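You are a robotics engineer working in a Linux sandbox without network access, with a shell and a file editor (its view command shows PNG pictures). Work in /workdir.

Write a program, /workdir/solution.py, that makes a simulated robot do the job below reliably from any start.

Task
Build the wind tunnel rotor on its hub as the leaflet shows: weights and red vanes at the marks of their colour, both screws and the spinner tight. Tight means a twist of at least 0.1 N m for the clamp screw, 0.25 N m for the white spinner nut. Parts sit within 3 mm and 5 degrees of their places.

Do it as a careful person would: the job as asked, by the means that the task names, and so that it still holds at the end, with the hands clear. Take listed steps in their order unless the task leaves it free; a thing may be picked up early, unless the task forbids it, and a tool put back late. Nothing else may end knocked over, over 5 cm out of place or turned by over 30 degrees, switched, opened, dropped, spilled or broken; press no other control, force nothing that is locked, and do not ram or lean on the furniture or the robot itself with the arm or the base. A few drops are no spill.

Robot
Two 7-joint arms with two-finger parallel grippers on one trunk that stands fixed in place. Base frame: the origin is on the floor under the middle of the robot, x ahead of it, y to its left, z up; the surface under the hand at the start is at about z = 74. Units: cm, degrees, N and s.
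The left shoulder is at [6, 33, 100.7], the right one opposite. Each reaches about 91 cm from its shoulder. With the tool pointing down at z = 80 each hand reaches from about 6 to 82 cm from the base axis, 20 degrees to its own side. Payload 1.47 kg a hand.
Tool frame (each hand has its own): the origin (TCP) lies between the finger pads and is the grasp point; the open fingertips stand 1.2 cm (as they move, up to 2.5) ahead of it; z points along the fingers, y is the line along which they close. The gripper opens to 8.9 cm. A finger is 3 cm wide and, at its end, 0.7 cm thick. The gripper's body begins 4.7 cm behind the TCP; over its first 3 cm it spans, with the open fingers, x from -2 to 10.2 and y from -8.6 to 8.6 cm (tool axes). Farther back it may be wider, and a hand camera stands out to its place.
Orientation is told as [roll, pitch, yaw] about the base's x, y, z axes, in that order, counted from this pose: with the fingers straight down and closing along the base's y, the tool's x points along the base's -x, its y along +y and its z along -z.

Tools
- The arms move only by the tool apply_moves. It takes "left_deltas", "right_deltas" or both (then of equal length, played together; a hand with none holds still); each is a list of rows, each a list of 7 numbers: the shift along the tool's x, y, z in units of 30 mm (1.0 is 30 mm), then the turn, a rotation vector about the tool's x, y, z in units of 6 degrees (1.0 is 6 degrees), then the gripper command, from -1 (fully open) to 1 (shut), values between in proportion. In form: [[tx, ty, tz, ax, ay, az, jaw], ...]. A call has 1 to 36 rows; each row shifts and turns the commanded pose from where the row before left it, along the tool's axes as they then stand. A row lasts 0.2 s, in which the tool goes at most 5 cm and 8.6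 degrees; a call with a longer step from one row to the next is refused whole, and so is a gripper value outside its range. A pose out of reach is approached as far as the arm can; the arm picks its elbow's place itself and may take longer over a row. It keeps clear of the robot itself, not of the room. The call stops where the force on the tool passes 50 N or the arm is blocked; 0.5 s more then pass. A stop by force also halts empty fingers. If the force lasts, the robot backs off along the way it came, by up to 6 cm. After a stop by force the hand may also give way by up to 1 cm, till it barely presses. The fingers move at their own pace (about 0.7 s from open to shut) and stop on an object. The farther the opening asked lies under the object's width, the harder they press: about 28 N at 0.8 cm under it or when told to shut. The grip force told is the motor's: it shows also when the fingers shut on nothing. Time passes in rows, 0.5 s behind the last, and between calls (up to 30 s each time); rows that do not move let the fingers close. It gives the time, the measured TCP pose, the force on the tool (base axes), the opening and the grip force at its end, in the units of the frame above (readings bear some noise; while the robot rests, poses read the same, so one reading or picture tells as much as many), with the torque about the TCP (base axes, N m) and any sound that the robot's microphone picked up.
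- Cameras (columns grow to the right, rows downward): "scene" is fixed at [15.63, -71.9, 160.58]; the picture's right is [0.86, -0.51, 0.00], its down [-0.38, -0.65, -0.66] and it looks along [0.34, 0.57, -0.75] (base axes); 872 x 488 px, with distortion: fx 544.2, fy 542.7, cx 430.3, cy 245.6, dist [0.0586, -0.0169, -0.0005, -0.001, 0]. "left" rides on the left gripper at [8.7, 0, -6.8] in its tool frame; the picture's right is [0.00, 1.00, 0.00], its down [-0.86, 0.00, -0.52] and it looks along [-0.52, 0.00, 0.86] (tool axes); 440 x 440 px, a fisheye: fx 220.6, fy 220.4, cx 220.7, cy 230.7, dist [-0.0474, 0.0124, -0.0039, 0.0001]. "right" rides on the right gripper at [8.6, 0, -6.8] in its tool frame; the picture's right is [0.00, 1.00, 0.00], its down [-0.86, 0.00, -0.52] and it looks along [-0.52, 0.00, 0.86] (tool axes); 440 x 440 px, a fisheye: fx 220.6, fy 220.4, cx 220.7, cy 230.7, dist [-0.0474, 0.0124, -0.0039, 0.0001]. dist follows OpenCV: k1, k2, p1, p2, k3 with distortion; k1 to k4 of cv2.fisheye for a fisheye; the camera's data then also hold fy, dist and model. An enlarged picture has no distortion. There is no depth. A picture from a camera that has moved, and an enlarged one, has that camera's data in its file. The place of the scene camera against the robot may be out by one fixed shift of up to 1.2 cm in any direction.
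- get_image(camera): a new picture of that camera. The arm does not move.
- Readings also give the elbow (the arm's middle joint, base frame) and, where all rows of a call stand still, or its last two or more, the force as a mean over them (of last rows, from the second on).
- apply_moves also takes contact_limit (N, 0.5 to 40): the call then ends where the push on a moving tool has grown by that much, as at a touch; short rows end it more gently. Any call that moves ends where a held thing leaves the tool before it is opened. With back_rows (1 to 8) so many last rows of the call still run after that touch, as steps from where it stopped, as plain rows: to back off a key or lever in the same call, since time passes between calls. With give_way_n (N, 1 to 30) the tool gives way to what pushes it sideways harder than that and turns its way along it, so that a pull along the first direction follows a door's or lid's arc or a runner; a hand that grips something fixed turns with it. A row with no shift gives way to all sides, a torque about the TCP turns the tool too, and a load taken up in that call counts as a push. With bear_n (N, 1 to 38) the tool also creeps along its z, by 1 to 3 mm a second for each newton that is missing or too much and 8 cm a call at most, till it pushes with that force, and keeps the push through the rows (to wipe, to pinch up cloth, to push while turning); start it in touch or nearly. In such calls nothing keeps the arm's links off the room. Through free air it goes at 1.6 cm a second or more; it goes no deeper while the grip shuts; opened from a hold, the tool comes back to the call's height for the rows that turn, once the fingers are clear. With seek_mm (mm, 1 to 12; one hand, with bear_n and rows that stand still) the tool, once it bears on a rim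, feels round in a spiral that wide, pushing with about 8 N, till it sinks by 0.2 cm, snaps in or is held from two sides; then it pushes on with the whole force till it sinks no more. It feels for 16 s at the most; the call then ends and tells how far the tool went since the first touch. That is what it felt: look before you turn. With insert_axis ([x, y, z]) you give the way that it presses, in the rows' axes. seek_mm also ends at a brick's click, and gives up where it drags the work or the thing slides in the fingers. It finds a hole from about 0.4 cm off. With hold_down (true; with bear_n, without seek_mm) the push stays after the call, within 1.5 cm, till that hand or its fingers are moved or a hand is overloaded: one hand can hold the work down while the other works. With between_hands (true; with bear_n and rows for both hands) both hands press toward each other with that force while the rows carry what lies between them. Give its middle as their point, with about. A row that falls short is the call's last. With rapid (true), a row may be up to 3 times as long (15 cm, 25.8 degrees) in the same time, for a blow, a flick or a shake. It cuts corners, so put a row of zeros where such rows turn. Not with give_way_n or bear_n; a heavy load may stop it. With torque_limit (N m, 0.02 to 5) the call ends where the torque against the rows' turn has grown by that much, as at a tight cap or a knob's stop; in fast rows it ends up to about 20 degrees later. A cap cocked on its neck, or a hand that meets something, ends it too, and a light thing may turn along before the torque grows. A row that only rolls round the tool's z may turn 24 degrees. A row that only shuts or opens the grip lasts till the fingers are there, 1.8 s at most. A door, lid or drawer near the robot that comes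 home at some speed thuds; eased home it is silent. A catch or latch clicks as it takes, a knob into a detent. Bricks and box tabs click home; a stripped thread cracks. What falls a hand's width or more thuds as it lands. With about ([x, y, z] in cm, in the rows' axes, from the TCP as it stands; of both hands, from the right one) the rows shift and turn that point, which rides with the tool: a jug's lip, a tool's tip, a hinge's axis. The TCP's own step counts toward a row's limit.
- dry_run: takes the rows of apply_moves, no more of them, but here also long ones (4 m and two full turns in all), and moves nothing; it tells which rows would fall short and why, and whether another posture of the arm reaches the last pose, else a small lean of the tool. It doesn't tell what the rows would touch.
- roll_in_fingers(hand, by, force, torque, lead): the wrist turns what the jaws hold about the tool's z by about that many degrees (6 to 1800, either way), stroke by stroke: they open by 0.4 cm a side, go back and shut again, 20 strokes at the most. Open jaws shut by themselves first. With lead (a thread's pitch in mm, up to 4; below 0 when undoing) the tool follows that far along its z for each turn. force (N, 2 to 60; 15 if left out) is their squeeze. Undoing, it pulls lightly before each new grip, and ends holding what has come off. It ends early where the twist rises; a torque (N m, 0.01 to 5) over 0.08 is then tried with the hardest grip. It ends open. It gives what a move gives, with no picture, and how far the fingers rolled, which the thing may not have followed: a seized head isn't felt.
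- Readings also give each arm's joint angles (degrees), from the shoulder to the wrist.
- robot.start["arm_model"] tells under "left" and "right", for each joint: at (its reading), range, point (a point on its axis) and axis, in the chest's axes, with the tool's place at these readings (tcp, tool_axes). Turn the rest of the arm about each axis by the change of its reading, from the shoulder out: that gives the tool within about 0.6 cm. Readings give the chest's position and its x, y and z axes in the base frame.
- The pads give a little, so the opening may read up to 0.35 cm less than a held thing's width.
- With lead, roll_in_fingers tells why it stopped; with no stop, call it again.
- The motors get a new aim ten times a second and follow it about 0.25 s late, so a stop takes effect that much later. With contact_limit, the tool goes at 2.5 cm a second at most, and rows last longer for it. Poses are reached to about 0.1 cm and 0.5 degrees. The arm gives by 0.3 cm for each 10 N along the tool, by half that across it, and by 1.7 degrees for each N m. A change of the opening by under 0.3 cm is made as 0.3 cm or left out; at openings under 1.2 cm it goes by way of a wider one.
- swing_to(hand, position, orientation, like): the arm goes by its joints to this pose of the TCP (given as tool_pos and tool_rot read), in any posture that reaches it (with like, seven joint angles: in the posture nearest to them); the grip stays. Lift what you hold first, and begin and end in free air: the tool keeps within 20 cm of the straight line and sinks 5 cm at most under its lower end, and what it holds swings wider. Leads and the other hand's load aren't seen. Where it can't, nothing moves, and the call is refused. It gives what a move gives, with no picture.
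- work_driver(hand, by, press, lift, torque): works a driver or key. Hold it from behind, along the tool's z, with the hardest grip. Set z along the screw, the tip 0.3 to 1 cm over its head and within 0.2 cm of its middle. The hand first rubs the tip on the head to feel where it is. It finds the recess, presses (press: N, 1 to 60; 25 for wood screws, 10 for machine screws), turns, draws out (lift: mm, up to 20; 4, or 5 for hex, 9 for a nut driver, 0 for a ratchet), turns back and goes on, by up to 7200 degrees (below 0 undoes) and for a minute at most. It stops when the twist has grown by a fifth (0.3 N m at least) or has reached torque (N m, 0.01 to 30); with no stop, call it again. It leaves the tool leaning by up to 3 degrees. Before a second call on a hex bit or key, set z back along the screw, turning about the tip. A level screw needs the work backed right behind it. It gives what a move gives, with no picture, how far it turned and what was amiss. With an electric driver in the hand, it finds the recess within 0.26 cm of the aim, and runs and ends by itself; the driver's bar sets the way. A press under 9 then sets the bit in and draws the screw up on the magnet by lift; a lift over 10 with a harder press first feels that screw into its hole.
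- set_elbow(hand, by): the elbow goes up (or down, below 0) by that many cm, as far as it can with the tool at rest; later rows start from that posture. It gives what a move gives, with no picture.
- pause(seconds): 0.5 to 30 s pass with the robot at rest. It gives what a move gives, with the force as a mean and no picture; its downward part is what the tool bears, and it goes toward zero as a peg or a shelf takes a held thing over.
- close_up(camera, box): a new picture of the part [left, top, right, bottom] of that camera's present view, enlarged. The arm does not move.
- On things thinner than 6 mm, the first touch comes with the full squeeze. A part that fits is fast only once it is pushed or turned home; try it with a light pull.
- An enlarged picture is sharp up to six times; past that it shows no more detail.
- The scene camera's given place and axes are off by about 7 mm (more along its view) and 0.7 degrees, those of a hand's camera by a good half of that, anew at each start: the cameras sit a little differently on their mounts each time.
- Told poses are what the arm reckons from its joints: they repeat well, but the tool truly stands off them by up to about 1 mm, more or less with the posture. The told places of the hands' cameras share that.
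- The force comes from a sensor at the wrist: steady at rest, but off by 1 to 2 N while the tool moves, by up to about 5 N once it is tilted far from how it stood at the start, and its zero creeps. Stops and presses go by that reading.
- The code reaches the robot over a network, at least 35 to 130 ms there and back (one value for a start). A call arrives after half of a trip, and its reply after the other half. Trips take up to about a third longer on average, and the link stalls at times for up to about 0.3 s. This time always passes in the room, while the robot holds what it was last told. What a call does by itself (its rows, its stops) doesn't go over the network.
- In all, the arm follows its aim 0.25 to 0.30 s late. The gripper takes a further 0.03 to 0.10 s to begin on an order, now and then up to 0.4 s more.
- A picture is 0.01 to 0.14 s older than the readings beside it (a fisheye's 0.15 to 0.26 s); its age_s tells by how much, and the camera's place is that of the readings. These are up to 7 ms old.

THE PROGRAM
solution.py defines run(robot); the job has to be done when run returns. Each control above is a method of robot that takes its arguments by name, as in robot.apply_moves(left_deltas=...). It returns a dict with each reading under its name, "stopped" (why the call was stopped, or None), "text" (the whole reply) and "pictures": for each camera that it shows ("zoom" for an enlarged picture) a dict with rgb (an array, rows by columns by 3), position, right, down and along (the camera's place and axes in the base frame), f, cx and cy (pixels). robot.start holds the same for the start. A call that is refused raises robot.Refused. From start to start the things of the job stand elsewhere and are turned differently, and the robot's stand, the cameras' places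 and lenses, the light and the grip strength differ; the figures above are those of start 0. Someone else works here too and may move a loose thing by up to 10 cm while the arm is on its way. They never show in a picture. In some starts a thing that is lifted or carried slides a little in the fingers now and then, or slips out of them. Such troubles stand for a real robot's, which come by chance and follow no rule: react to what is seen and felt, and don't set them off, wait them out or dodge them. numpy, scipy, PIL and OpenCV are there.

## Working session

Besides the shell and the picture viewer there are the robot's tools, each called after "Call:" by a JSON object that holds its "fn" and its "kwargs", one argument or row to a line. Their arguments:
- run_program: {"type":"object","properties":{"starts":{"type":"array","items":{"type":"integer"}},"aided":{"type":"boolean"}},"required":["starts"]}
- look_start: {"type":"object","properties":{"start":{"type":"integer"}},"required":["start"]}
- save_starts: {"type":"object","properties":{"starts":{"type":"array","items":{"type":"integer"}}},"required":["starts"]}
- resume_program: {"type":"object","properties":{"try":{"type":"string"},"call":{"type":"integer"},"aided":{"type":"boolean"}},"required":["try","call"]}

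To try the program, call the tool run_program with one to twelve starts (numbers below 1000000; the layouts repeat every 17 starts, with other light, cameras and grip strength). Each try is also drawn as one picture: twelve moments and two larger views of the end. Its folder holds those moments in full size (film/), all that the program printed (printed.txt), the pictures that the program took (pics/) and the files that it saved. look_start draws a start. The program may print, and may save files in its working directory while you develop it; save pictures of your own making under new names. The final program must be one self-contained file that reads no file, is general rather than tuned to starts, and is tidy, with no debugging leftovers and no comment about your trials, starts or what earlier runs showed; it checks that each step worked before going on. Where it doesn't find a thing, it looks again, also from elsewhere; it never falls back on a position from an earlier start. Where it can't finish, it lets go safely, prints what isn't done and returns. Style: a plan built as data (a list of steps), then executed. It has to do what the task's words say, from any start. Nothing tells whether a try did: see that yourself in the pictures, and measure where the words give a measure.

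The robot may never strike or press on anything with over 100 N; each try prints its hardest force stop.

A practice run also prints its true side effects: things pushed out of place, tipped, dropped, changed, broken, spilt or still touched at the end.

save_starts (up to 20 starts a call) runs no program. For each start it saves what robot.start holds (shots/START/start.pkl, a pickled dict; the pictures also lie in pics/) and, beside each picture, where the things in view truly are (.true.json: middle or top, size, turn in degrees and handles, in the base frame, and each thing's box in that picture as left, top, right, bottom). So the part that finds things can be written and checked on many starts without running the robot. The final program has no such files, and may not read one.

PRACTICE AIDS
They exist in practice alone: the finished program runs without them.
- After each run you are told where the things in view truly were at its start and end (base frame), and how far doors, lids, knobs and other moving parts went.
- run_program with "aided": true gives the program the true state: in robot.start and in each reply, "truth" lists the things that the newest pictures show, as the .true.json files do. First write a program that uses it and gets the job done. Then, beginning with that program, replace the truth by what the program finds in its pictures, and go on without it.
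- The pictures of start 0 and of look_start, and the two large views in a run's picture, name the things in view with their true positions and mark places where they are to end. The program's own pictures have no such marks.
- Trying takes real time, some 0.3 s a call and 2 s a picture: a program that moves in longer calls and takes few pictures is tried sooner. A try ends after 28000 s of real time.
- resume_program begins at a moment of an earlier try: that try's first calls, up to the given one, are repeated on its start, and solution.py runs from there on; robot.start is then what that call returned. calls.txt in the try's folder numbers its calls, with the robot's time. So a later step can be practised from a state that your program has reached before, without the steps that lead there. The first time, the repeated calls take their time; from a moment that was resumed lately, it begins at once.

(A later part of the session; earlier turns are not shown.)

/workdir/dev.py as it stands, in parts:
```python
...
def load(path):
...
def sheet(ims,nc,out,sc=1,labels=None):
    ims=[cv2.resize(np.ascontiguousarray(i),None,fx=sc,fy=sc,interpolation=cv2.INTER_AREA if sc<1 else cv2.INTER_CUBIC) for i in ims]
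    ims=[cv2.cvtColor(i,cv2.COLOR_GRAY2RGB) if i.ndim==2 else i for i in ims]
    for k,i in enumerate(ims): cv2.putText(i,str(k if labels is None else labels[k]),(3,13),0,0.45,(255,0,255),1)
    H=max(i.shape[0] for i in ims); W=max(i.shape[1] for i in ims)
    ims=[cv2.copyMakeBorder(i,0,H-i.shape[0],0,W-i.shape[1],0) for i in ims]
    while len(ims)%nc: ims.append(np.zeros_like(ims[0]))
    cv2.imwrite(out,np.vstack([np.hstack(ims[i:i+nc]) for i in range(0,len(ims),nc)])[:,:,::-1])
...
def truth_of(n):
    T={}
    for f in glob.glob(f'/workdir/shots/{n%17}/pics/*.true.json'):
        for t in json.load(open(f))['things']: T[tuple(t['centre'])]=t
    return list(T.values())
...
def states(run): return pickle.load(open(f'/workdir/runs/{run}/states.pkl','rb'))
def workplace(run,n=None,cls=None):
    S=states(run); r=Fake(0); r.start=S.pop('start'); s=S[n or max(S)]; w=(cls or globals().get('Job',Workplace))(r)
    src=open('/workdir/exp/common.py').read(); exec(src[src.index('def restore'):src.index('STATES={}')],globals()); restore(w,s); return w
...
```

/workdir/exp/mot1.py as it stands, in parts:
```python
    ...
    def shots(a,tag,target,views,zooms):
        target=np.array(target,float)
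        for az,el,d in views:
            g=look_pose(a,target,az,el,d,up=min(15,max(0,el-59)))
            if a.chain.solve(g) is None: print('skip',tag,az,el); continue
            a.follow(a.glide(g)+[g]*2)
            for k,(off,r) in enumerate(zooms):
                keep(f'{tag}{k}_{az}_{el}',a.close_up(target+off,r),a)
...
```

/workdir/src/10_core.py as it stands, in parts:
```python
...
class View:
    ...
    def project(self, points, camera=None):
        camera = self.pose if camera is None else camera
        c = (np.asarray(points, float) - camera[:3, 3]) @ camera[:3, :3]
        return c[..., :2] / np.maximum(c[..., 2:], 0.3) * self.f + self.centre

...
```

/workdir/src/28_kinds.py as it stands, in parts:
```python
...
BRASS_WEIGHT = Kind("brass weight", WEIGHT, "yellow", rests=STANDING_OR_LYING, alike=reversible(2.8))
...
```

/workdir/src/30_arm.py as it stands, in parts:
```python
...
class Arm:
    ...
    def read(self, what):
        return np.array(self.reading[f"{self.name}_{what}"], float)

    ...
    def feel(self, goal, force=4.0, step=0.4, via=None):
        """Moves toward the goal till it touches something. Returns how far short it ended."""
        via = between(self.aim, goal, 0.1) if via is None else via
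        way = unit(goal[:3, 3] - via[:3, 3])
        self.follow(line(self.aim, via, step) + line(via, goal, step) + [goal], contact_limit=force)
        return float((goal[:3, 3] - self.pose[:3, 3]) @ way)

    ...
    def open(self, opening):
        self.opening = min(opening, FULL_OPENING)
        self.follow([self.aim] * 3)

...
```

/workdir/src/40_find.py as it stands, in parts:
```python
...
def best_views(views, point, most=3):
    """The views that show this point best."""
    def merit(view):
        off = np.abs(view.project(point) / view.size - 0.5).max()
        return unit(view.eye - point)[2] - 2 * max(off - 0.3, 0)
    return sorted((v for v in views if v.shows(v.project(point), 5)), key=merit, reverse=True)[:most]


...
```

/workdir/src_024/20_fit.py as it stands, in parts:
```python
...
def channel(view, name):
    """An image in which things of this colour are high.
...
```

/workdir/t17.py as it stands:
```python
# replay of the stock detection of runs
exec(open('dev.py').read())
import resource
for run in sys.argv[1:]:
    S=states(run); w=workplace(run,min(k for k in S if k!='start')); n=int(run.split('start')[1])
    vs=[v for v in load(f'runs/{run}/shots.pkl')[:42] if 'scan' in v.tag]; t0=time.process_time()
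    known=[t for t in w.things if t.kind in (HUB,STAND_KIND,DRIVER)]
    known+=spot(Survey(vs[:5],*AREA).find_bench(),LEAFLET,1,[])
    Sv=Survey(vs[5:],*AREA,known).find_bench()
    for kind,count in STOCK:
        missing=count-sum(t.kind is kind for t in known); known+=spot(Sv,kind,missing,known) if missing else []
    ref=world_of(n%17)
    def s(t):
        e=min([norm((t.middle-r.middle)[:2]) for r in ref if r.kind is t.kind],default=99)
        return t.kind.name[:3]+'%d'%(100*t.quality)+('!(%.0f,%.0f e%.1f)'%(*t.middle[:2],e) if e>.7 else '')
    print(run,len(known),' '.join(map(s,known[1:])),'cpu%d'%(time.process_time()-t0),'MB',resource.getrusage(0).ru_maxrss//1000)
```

View /workdir/v/a.png

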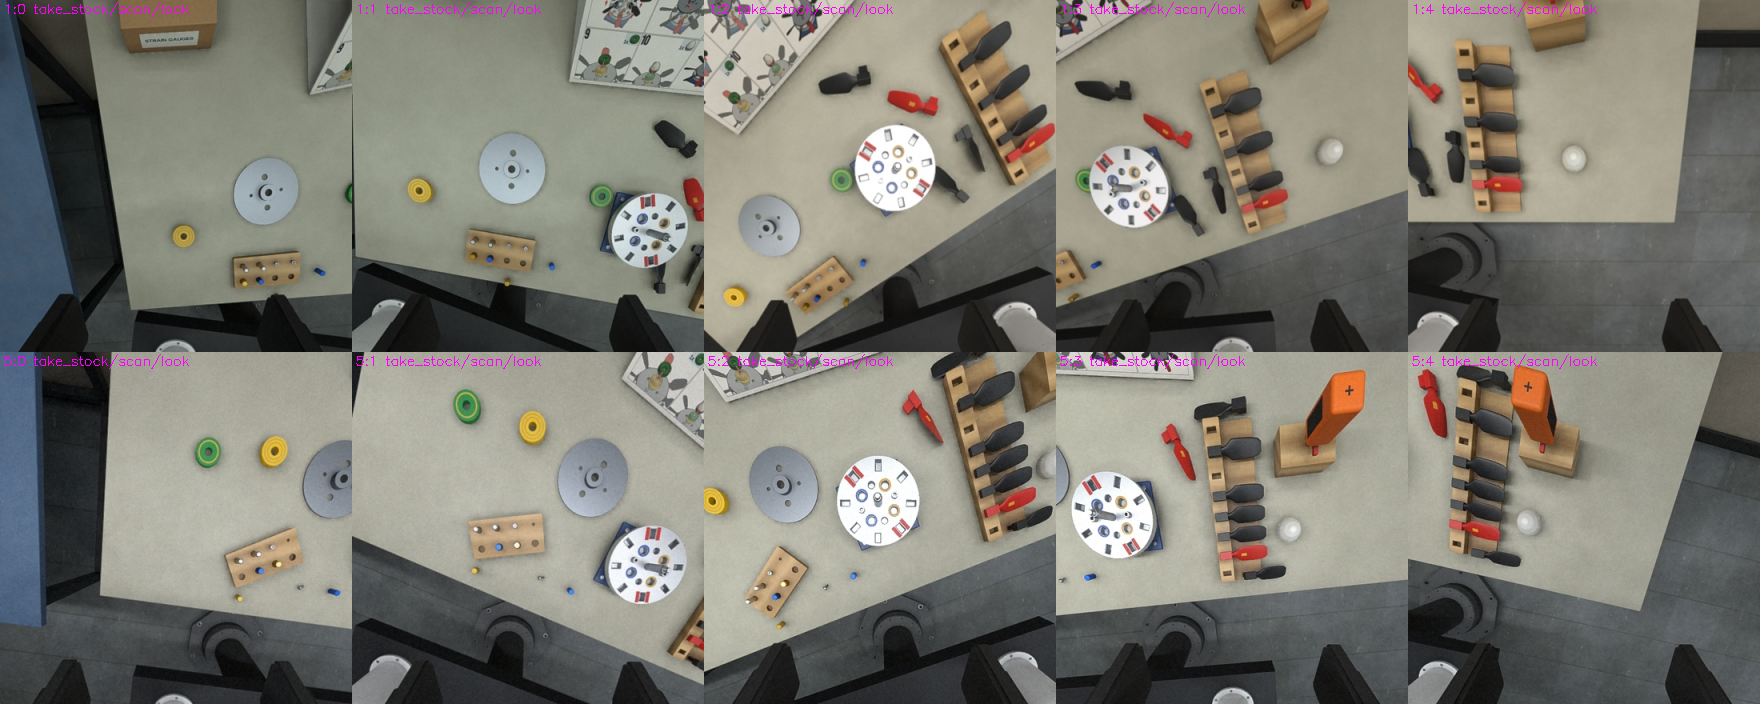

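View /workdir/v/b.png

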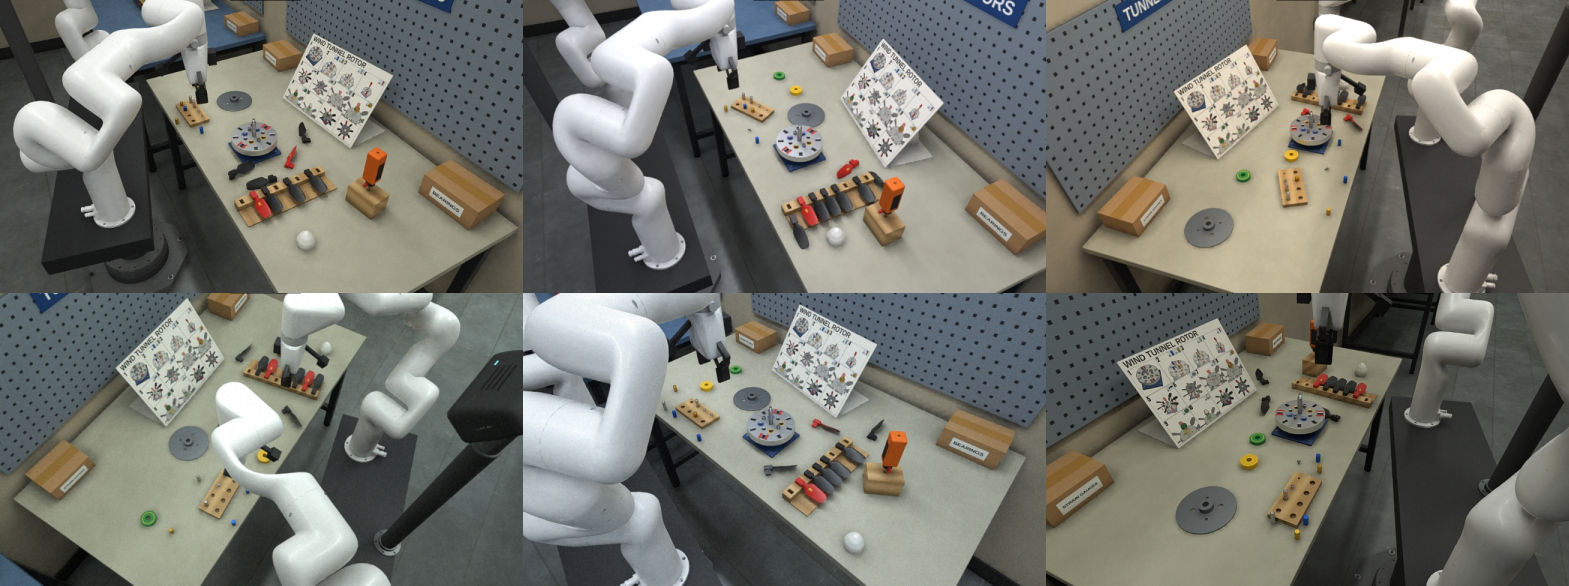

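```bash
cd /workdir && grep -h "\] hub " runs/024*/log.txt | cut -d']' -f2 | tr '\n' ' '; (python3 t17.py 024_start14 024_start1 024_start2 024_start3 024_start5 024_start6 > o1.txt &  python3 t17.py 024_start7 024_start8 024_start11 024_start13 024_start15 024_start16 > o2.txt; wait); cat o1.txt o2.txt
```

```text
 hub 0.03  hub 0.03  hub 0.02  hub 0.03  hub 0.03  hub 0.04  hub 0.01  hub 0.03  hub 0.03  hub 0.02  hub 0.01  hub 0.05 024_start14 25 sta67 dri100 lea45 cla98 rac69 tra63 yel84 gre100 red86 red83 bla82 bla82 bla79 bla94 bla91 bla90 spi88 blu79 blu59 bra67 bra66 dow77 scr56 scr84 cpu20 MB 237
024_start1 24 lea68 cla100 rac73 tra68 yel97 gre98 red79 red91 bla78 bla74 bla72 bla93 bla88 bla70 spi85 blu100 blu73 bra100 bra73 dow77 dow73 scr67 scr66 cpu22 MB 262
024_start2 26 sta60 dri100 lea69!(91,22 e0.8) cla91 rac71 tra58 yel86 gre91 red82 red82 bla73 bla69 bla68 bla63 bla91 bla77 spi72 blu68 blu54 bra77 bra64 dow60 dow74 scr64 scr73 cpu19 MB 318
024_start3 26 sta63 dri100 lea54!(83,-12 e0.8) cla85 rac50 tra55 yel75 gre93 red80 red83 bla77 bla75 bla72 bla69 bla89 bla88 spi77 blu100 blu55 bra69 bra60 dow57 dow80 scr57 scr85 cpu24 MB 318
024_start5 26 sta58 dri100 lea70!(97,-14 e1.0) cla70 rac59 tra68 yel65 gre75 red78 red75 bla91 bla88 bla76 bla72 bla71 bla49 spi80 blu80 blu66 bra92 bra27 dow80 dow76 scr71 scr74 cpu23 MB 318
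024_start6 26 sta65!(59,-53 e3.5) dri100!(59,-53 e3.5) lea85!(98,-11 e6.9) cla88 rac65 tra75 yel96 gre97 red81 red76 bla82 bla80 bla77 bla95 bla91 bla86 spi87 blu71 blu61 bra44 bra40 dow58 dow65 scr66 scr90 cpu19 MB 343
024_start7 26 sta71!(59,-47 e5.6) dri100!(59,-47 e5.6) lea49 cla98 rac73 tra66 yel80 gre91 red82 red92 bla80 bla74 bla72 bla93 bla93 bla47 spi72 blu69 blu56 bra70 bra70 dow75 dow74 scr72 scr90 cpu24 MB 254
024_start8 26 sta61!(49,-72 e56.0) dri100!(49,-72 e56.0) lea51 cla93 rac66 tra70 yel90 gre100 red96 red93 bla82 bla82 bla76 bla75 bla73 bla50 spi90 blu78 blu67 bra67 bra38 dow68 dow55 scr55 scr91 cpu23 MB 305
024_start11 26 sta56!(44,-48 e2.4) dri100!(44,-48 e2.4) lea49 cla84 rac53 tra63 yel76 gre100 red87 red73 bla83 bla80 bla78 bla69 bla52 bla81 spi84 blu73 blu78 bra94 bra63 dow74 dow68 scr60 scr60 cpu24 MB 313
024_start13 26 sta65!(71,-48 e4.2) dri100!(71,-48 e4.2) lea69 cla97 rac74 tra68 yel73 gre96 red81 red95 bla87 bla86 bla85 bla82 bla95 bla93 spi78 blu90 blu75 bra51 bra45 dow78!(42,21 e12.8) dow84 scr75!(44,13 e9.3) scr66!(43,17 e5.9) cpu23 MB 1875
024_start15 26 sta54 dri100 lea40 cla94 rac67 tra65 yel90 gre100 red72 red71 bla73 bla69 bla61 bla87 bla84 bla81 spi74 blu92 blu87 bra57 bra57 dow75 dow73 scr72 scr72 cpu17 MB 1875
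024_start16 26 sta60 dri100 lea68 cla74 rac66 tra70 yel87 gre100 red91 red90 bla79 bla73 bla95 bla94 bla94 bla60 spi88 blu54 blu47 bra67 bra64 dow61 dow50 scr60 scr80 cpu18 MB 1875
```

```bash
cd /workdir && cat > t29.py <<'E'
# crops of the scan pictures round a place, with a colour channel
exec(open('dev.py').read())
ims=[];lab=[]
def crops(run,p,colour,kind=None,where=None):
    vs=[v for v in load(f'runs/{run}/shots.pkl')[:42] if 'scan' in v.tag][5:]
    for v in best_views(vs,np.array(p,float)):
        c=v.project(np.array(p,float))
        a=cv2.getRectSubPix(v.rgb,(70,70),tuple(map(float,c))); b=cv2.getRectSubPix(np.uint8(channel(v,colour)*255),(70,70),tuple(map(float,c)))
        ims.append(np.hstack([a,cv2.cvtColor(b,cv2.COLOR_GRAY2RGB)])); lab.append(run[9:])
    while len(ims)%3: ims.append(0*ims[0]); lab.append('')
for t in truth_of(14):
    if 'pin' in t['name']: print(t['name'],t['centre']); crops('024_start14',t['centre'],'metal')
for n in (5,6,8,13):
    run=f'024_start{n}'; S=states(run); w=workplace(run,min(k for k in S if k!='start'))
    for t in w.things:
        if t.kind is BRASS_WEIGHT: print(n,t.middle,t.quality); crops(run,t.middle,'yellow')
sheet(ims,6,'v/a.png',2,lab)
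E
python3 t29.py
```

```text
steel dowel pin [48.3, 21.2, 76.2]
steel dowel pin [46.6, 14.0, 76.8]
5 [52.897 15.154 76.   ] 0.9210526315789473
5 [43.438 22.05  75.4  ] 0.26662698077417685
6 [45.98  22.059 75.4  ] 0.4645892541500191
6 [53.758 20.311 76.   ] 0.40436903717447104
8 [43.964 11.158 75.4  ] 0.6341183703957183
8 [55.798 -2.354 76.   ] 0.38536479167831317
13 [38.941 16.027 76.   ] 0.4625935470278151
13 [40.036 37.507 75.4  ] 0.4370471573897442
```

View /workdir/v/a.png

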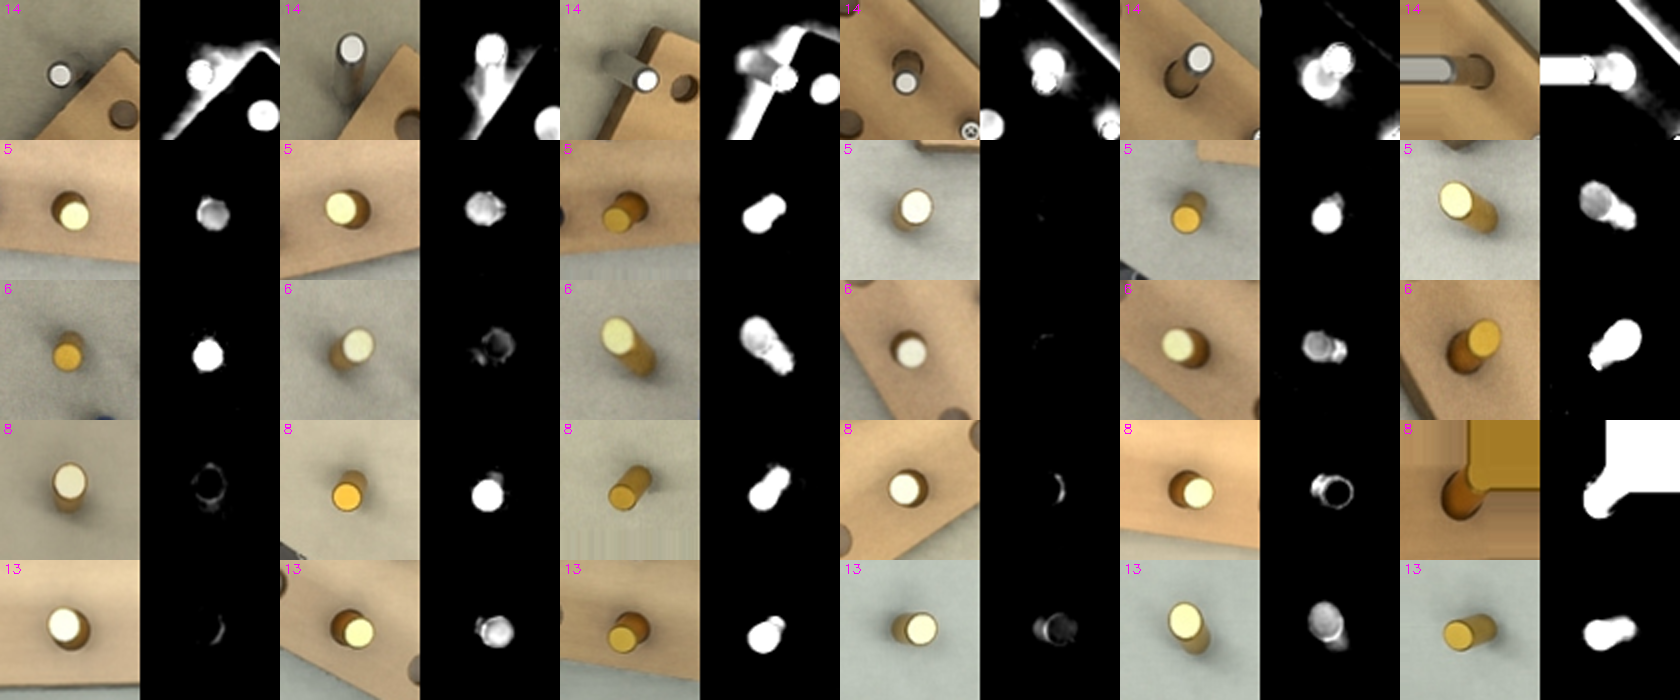

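```bash
cd /workdir && python3 - <<'E'
import glob,re
for d in sorted(glob.glob('runs/02[0-4]*')):
    try: L=open(d+'/log.txt').read().split('\n')
    except: continue
    route=''
    for i,l in enumerate(L):
        if '] route' in l: route=l.split('] route')[1][:50]
        if '] width' in l: w=i
        if 'TROUBLE' in l and ('slipped' in l or 'left the' in L[i-1]):
            m=[re.search(r'#(\d+).* p(\[.*?\])',x) for x in L[w-1:i]]; m=[x for x in m if x]
            nxt=[x.split('] ',1)[1][:90] for x in L[i+1:i+150] if '] examined' in x or '] stock' in x][:2]
            print(d[5:],m[-1].group(1),re.sub(' +',' ',route.split('[(')[0]),'calls',len(m)-1,'at',m[-1].group(2)); 
            for x in nxt: print('      ',re.sub(' +',' ',x))
E
```

```text
020_start9 377  black vane [ 46.2 -42.25 76.55]  calls 1 at [45.33, -38.02, 82.23]
       examined black vane [ 46.07 -42.27 75.77] [0. 0.02 0.78] 0.00 0.71
       examined clamp disc [59.96 14.97 75.23] [ 0.12 -0.03 0.01] 0.59 0.78
020_start9 573  yellow ring [53.45 28.32 74.9 ]  calls 2 at [53.52, 28.41, 88.69]
       examined yellow ring [53.52 28.41 74.91] [-0.07 -0.23 0.09] 1.86 0.79
021_start1 268  dowel pin [ 52.85 -16.38 81.51]  calls 1 at [52.96, -16.3, 87.54]
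       stock stand:0.67 drive:1.00 leafl:0.76 clamp:0.99 rack:0.74 tray:0.82 yello:0.98 green:1.0
       stock stand:0.67 drive:1.00 leafl:0.76 clamp:0.99 rack:0.75 tray:0.73 yello:0.86 green:0.9
021_start10 597  yellow ring [46.5 27.64 74.9 ]  calls 1 at [46.52, 27.72, 78.25]
       examined yellow ring [46.53 27.73 74.91] [ 1.32 -1.34 0.11] 1.00 0.82
       examined green ring [70.46 34.3 74.66] [ 0.09 0.03 -0.01] 0.00 1.00
021_start10 630  green ring [70.49 34.29 74.65]  calls 2 at [70.46, 34.29, 87.32]
       examined green ring [70.46 34.3 74.66] [ 0.09 0.03 -0.01] 0.00 1.00
       examined spinner [ 75.92 -16.96 79.54] [-0.6 -0.17 -2.74] 0.00 0.87
021_start12 459  black vane [ 30.05 -55.19 76.55]  calls 2 at [32.65, -49.16, 88.99]
       examined black vane [ 32.5 -53.44 75.84]
       examined black vane [ 39.54 -63.62 75.19] [-0.05 -0.01 0. ] 75.52 0.85
021_start12 538  black vane [ 65.22 -63.08 75.19]  calls 1 at [64.73, -58.23, 78.66]
       examined black vane [ 65.43 -63.1 75.18] [-0.32 -0.17 0. ] 75.52 0.84
       examined clamp disc [63.97 2.03 75.13] [ 0.06 -0.1 -0.08] 0.00 0.92
021_start12 610  clamp disc [64.03 1.93 75.05]  calls 1 at [63.96, 2.04, 78.55]
       examined clamp disc [63.94 2. 75.09] [ 0.12 -0.06 -0.04] 0.00 0.90
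       examined driver [ 47.79 -71.99 85.55] [-0.11 0.04 0. ] 0.00 0.59
024_start11 201  brass weight [30.01 22.69 75.4 ]  calls 2 at [42.64, 1.83, 96.03]
       examined brass weight [42.73 2.19 75.42]
       examined brass weight [43.66 15.48 74.7 ] [-0.1 0.07 0. ] 90.00 0.73
024_start11 749  spinner [ 30.54 -17.21 76.8 ]  calls 2 at [30.93, -17.06, 90.85]
       examined spinner [ 30.95 -17.04 76.81] [ 2.84 -2.45 -0.01] 0.00 0.80
024_start15 447  black vane [ 76.83 -25.28 75.19]  calls 1 at [79.01, -29.47, 78.8]
       examined black vane [ 76.72 -25.32 75.19] [ 0.16 0.06 -0. ] 75.52 0.83
       examined clamp disc [59.42 16.97 75.05] [0.11 0.01 0.13] 0.91 0.75
024_start2 165  blue weight [31.8 39.43 75.4 ]  calls 2 at [32.16, 38.44, 90.73]
       examined blue weight [31.9 39.04 75.4 ]
       stock stand:0.61 drive:1.00 leafl:0.53 clamp:0.90 rack:0.71 tray:0.67 yello:0.97 green:1.0
024_start6 194  brass weight [53.77 20.3 76. ]  calls 2 at [55.98, -1.43, 95.99]
       examined brass weight [55.86 -1.01 75.42]
       stock stand:0.66 drive:1.00 leafl:0.78 clamp:0.86 rack:0.74 tray:0.75 yello:0.89 green:1.0
024_start6 359  dowel pin [47.45 16.93 76.2 ]  calls 1 at [47.57, 16.99, 81.24]
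       examined dowel pin [47.53 16.98 76.2 ] [-0.1 -0.16 -0. ] 0.00 0.94
       examined dowel pin [57.25 0.28 76.22] [-5.21 1.11 -1.62] 90.00 0.36
024_start6 379  dowel pin [47.43 16.83 76.2 ]  calls 2 at [57.29, 0.48, 96.01]
       examined dowel pin [57.25 0.28 76.22] [-5.21 1.11 -1.62] 90.00 0.36
       examined dowel pin [51.96 1.91 74.6 ] [-0.39 -0.24 0. ] 90.00 0.77
024_start7 199  brass weight [29.76 20.31 75.4 ]  calls 2 at [30.2, 20.3, 95.44]
       examined brass weight [29.85 20.21 75.4 ]
       examined brass weight [27.38 11.62 75.4 ] [0.05 0.08 0. ] 0.00 0.73
```

```bash
cd /workdir && (ulimit -v 1500000; OMP_NUM_THREADS=1 OPENBLAS_NUM_THREADS=1 python3 t17.py 024_start13 2>&1 | tail -22 | cut -c1-220)
```

```text
Traceback (most recent call last):
  File "/workdir/t17.py", line 6, in <module>
    vs=[v for v in load(f'runs/{run}/shots.pkl')[:42] if 'scan' in v.tag]; t0=time.process_time()
                   ~~~~^^^^^^^^^^^^^^^^^^^^^^^^^
  File "<string>", line 8, in load
cv2.error: OpenCV(4.12.0) /io/opencv/modules/core/src/alloc.cpp:73: error: (-4:Insufficient memory) Failed to allocate 580800 bytes in function 'OutOfMemoryError'
```

```bash
cd /workdir && for d in runs/024*; do echo -n "${d:9}: "; awk '/STEP fit dowel pin 1/{f=1} /STEP fit red vane 1/{f=0} f' $d/log.txt | grep -E "\] (insert|pushed|height|pressed)" | sed -E 's/^\[[^]]*\] //; s/dowel pin //; s/\[.*//' | tr '\n' ' '; echo; done; awk '/STEP fit dowel pin 2/{f=1} /STEP fit red vane 1/{f=0} f' runs/024_start1/log.txt | grep -v "^\[.*sight" | sed -E "s/ q\[.*//; s/apply //; s/ T\[[^]]*\]//; s/contact_limit/cl/" | sed -n 12,62p | cut -c1-130
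```

```text
start1: insert 1.28  pushed 0.81 height 0.77 pressed -0.05 insert 1.33  pushed 1.04 insert 1.46  pushed 1.02 insert 1.29  pushed 0.99 height 1.00 pressed 0.71 height 0.71 pressed 0.65 height 0.65 pressed 0.56 height 0.58 pressed 0.52 height 0.51 pressed 0.12 
start11: insert 1.32  pushed 0.78 height 0.71 pressed -0.12 insert 1.32  pushed -0.05 height -0.02 
start13: insert 1.34  pushed 0.69 height 0.60 pressed -0.09 insert 1.29  pushed 0.77 height 0.70 pressed -0.07 
start14: insert 1.24  pushed 0.09 height 0.00 insert 1.27  pushed 0.02 height -0.03 
start15: insert 1.28  pushed 1.13 insert 1.19  pushed 1.13 insert 1.17  pushed 1.09 insert 1.20  pushed 1.08 insert 1.04  pushed 0.76 height 0.88 pressed -0.04 insert 1.26  pushed 0.04 height -0.15 
start16: insert 1.24  pushed 0.96 height 0.94 pressed -0.08 insert 1.19  pushed 0.72 height 0.77 pressed -0.08 
start2: 
start3: insert 1.34  pushed 0.08 height 0.00 insert 1.34  pushed 0.02 height -0.05 
start5: insert 1.41  pushed 1.09 insert 1.54  insert 1.51  insert 1.43  pushed 1.03 insert 1.32  pushed 1.00 height 1.15 pressed 0.17 insert 1.36  pushed 0.02 height -0.13 
start6: insert 1.27  pushed 0.01 height 0.00 insert 1.26  pushed 0.00 height -0.03 
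start7: insert 1.31  pushed -0.03 height -0.05 insert 1.33  pushed 1.31 insert 1.43  pushed 1.30 insert 1.32  pushed 0.97 height 0.94 pressed -0.07 
start8: insert 1.30  pushed 0.60 height 0.66 pressed -0.03 insert 1.27  pushed 0.95 height 0.95 pressed -0.05 
   #257 r 2 {} p[52.88, -16.37, 86.75] r[0.1, 0.1, -24.3] F[0.2, -0.1, -0.2] w1.2 g27.8
   #258 r 11 {'cl': 4.0} p[52.88, -16.35, 86.09] r[0.0, 0.1, -24.3] F[0.0, -0.7, 0.3] w1.2 g28.2
[258 572s r737 p58] insert dowel pin 1.33 [ 0.  -0.7  0.3] [0.02 0.02]
   #259 r 3 {} p[52.87, -16.41, 86.01] r[-0.1, 0.1, -24.3] F[-1.8, -1.9, 5.9] w1.2 g27.9
   #260 r 3 {} p[52.93, -16.31, 85.99] r[-0.1, -0.1, -24.3] F[-2.5, -2.8, 12.4] w1.2 g28.3
   #261 r 3 {} p[52.93, -16.37, 85.91] r[0.2, -0.3, -24.3] F[-1.0, -1.7, 15.0] w1.2 g27.8
   #262 r 2 {} p[52.93, -16.37, 85.8] r[0.2, -0.5, -24.3] F[-0.6, -2.1, 18.5] w1.2 g27.6
   #263 r 2 {} p[52.92, -16.36, 85.8] r[0.2, -0.6, -24.3] F[0.1, -0.9, 4.4] w1.2 g27.8
   #264 r 1 {'cl': 1} p[52.91, -16.4, 85.81] r[0.2, -0.4, -24.3] F[0.4, 0.2, 0.2] w1.2 g28.2
[264 579s r746 p58] pushed 1.04
   #265 r 3 {} p[53.02, -16.36, 86.73] r[0.1, -0.2, -24.4] F[0.2, -0.5, -0.3] w1.2 g27.6
   #266 r 11 {'cl': 4.0} p[53.01, -16.33, 86.22] r[0.1, -0.2, -24.3] F[0.2, -0.2, -0.1] w1.2 g27.6
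[266 582s r749 p58] insert dowel pin 1.46 [ 0.2 -0.2 -0.1] [0.15 0.04]
   #267 r 3 {} p[52.93, -16.42, 86.11] r[0.0, -0.1, -24.3] F[-1.9, -0.9, 4.1] w1.2 g28.2
   #268 r 3 {} p[52.99, -16.39, 85.96] r[-0.2, -0.2, -24.3] F[-3.5, -2.6, 9.5] w1.2 g28.0
   #269 r 4 {} p[53.14, -16.38, 85.91] r[0.0, -0.4, -24.4] F[-2.1, -3.2, 14.6] w1.2 g28.2
   #270 r 3 {} p[53.1, -16.38, 85.87] r[0.0, -0.8, -24.5] F[0.6, -2.5, 16.3] w1.2 g27.5
   #271 r 2 {} p[53.07, -16.42, 85.8] r[0.0, -0.8, -24.5] F[0.7, -2.8, 17.8] w1.2 g28.4
   #272 r 1 {} p[53.0, -16.38, 85.78] r[0.1, -0.9, -24.5] F[0.6, -3.2, 18.7] w1.2 g27.9
   #273 r 2 {} p[52.98, -16.39, 85.77] r[0.1, -0.9, -24.4] F[1.9, -0.4, 2.9] w1.2 g28.1
   #274 r 1 {'cl': 1} p[52.98, -16.39, 85.77] r[0.0, -0.9, -24.4] F[0.9, 0.0, 0.6] w1.2 g28.4
[274 590s r761 p58] pushed 1.02
   #275 r 4 {} p[53.02, -16.29, 86.74] r[-0.1, 0.0, -24.7] F[0.0, 0.1, -0.3] w1.2 g27.6
   #276 r 2 {} p[52.89, -16.26, 86.72] r[-0.1, 0.1, -24.2] F[0.0, 0.1, -0.2] w1.2 g28.0
   #277 r 11 {'cl': 4.0} p[52.93, -16.35, 86.05] r[-0.2, 0.1, -24.2] F[-0.5, -0.6, 0.6] w1.2 g28.5
[277 594s r765 p58] insert dowel pin 1.29 [-0.5 -0.6  0.6] [0.07 0.02]
   #278 r 3 {} p[52.95, -16.3, 86.05] r[-0.4, 0.1, -24.3] F[-2.7, -3.4, 7.4] w1.2 g28.4
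   #279 r 4 {} p[52.9, -16.31, 85.98] r[-0.2, -0.1, -24.2] F[-2.3, -2.3, 11.9] w1.2 g27.8
   #280 r 4 {} p[53.04, -16.36, 85.87] r[0.0, -0.2, -24.2] F[-2.0, -2.3, 16.1] w1.2 g27.8
   #281 r 3 {} p[53.0, -16.36, 85.8] r[0.1, -0.5, -24.2] F[-0.6, -2.4, 17.8] w1.2 g27.9
   #282 r 2 {} p[52.96, -16.36, 85.75] r[0.1, -0.6, -24.2] F[0.0, -2.9, 19.0] w1.2 g28.2
   #283 r 2 {} p[52.95, -16.4, 85.74] r[0.2, -0.6, -24.2] F[-1.4, -3.8, 5.5] w1.2 g27.7
   #284 r 1 {'cl': 1} p[52.94, -16.4, 85.74] r[0.2, -0.7, -24.2] F[0.3, -0.5, 0.6] w1.2 g28.1
[284 602s r776 p58] pushed 0.99
   #285 r 3 {} p[52.85, -16.34, 85.71] r[0.2, -0.7, -24.2] F[0.5, 0.0, 0.4] w1.76 g0.1
   #286 r 6 {} p[52.76, -16.32, 93.24] r[0.2, -0.8, -24.2] F[0.4, 0.5, -0.3] w1.76 g0.1
   #287 r 28 {} p[52.92, -16.45, 88.39] r[-0.2, -0.4, 170.3] F[0.2, -0.2, 0.4] w0.0 g22.4
   #288 r 13 {'cl': 4.0} p[52.94, -16.51, 86.91] r[-0.2, -0.4, 170.3] F[-0.2, -0.2, 1.0] w0.0 g22.2
[288 614s r785 p58] height dowel pin 1.00
   #289 r 3 {} p[52.97, -16.45, 86.87] r[-0.2, -0.2, 170.3] F[-1.8, -0.8, 7.9] w0.0 g21.7
   #290 r 4 {} p[53.04, -16.38, 86.88] r[-0.4, 0.1, 170.3] F[-0.7, 0.1, 12.0] w0.0 g22.4
   #291 r 4 {} p[53.09, -16.37, 86.85] r[-0.6, 0.3, 170.4] F[0.2, 0.5, 16.3] w0.0 g21.9
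   #292 r 4 {} p[53.17, -16.4, 86.83] r[-0.8, 0.6, 170.4] F[0.4, 1.6, 22.3] w0.0 g21.7
   #293 r 4 {} p[52.96, -16.41, 86.67] r[-0.9, 0.7, 170.5] F[-0.3, 1.8, 25.9] w0.0 g21.9
   #294 r 3 {} p[52.96, -16.38, 86.64] r[-0.9, 0.9, 170.5] F[-2.2, 1.1, 31.7] w0.0 g22.2
   #295 r 4 {} p[52.96, -16.38, 86.61] r[-1.0, 1.1, 170.5] F[-2.0, 2.0, 36.4] w0.0 g22.4
   #296 r 3 {} p[52.95, -16.4, 86.58] r[-1.0, 1.1, 170.5] F[-4.9, 0.9, 42.7] w0.0 g21.4
   #297 r 5 {} p[52.91, -16.39, 86.58] r[-0.9, 1.3, 170.6] F[0.0, -0.7, 9.4] w0.0 g21.8
   #298 r 1 {'cl': 1} p[52.89, -16.4, 86.6] r[-0.9, 1.1, 170.6] F[0.4, 0.1, 0.8] w0.0 g22.6
   #299 r 7 {'cl': 4.0} p[52.78, -16.47, 86.62] r[-0.9, 1.1, 170.6] F[-0.1, 0.0, 0.8] w0.0 g21.5
[299 629s r802 p58] pressed 0.71
```

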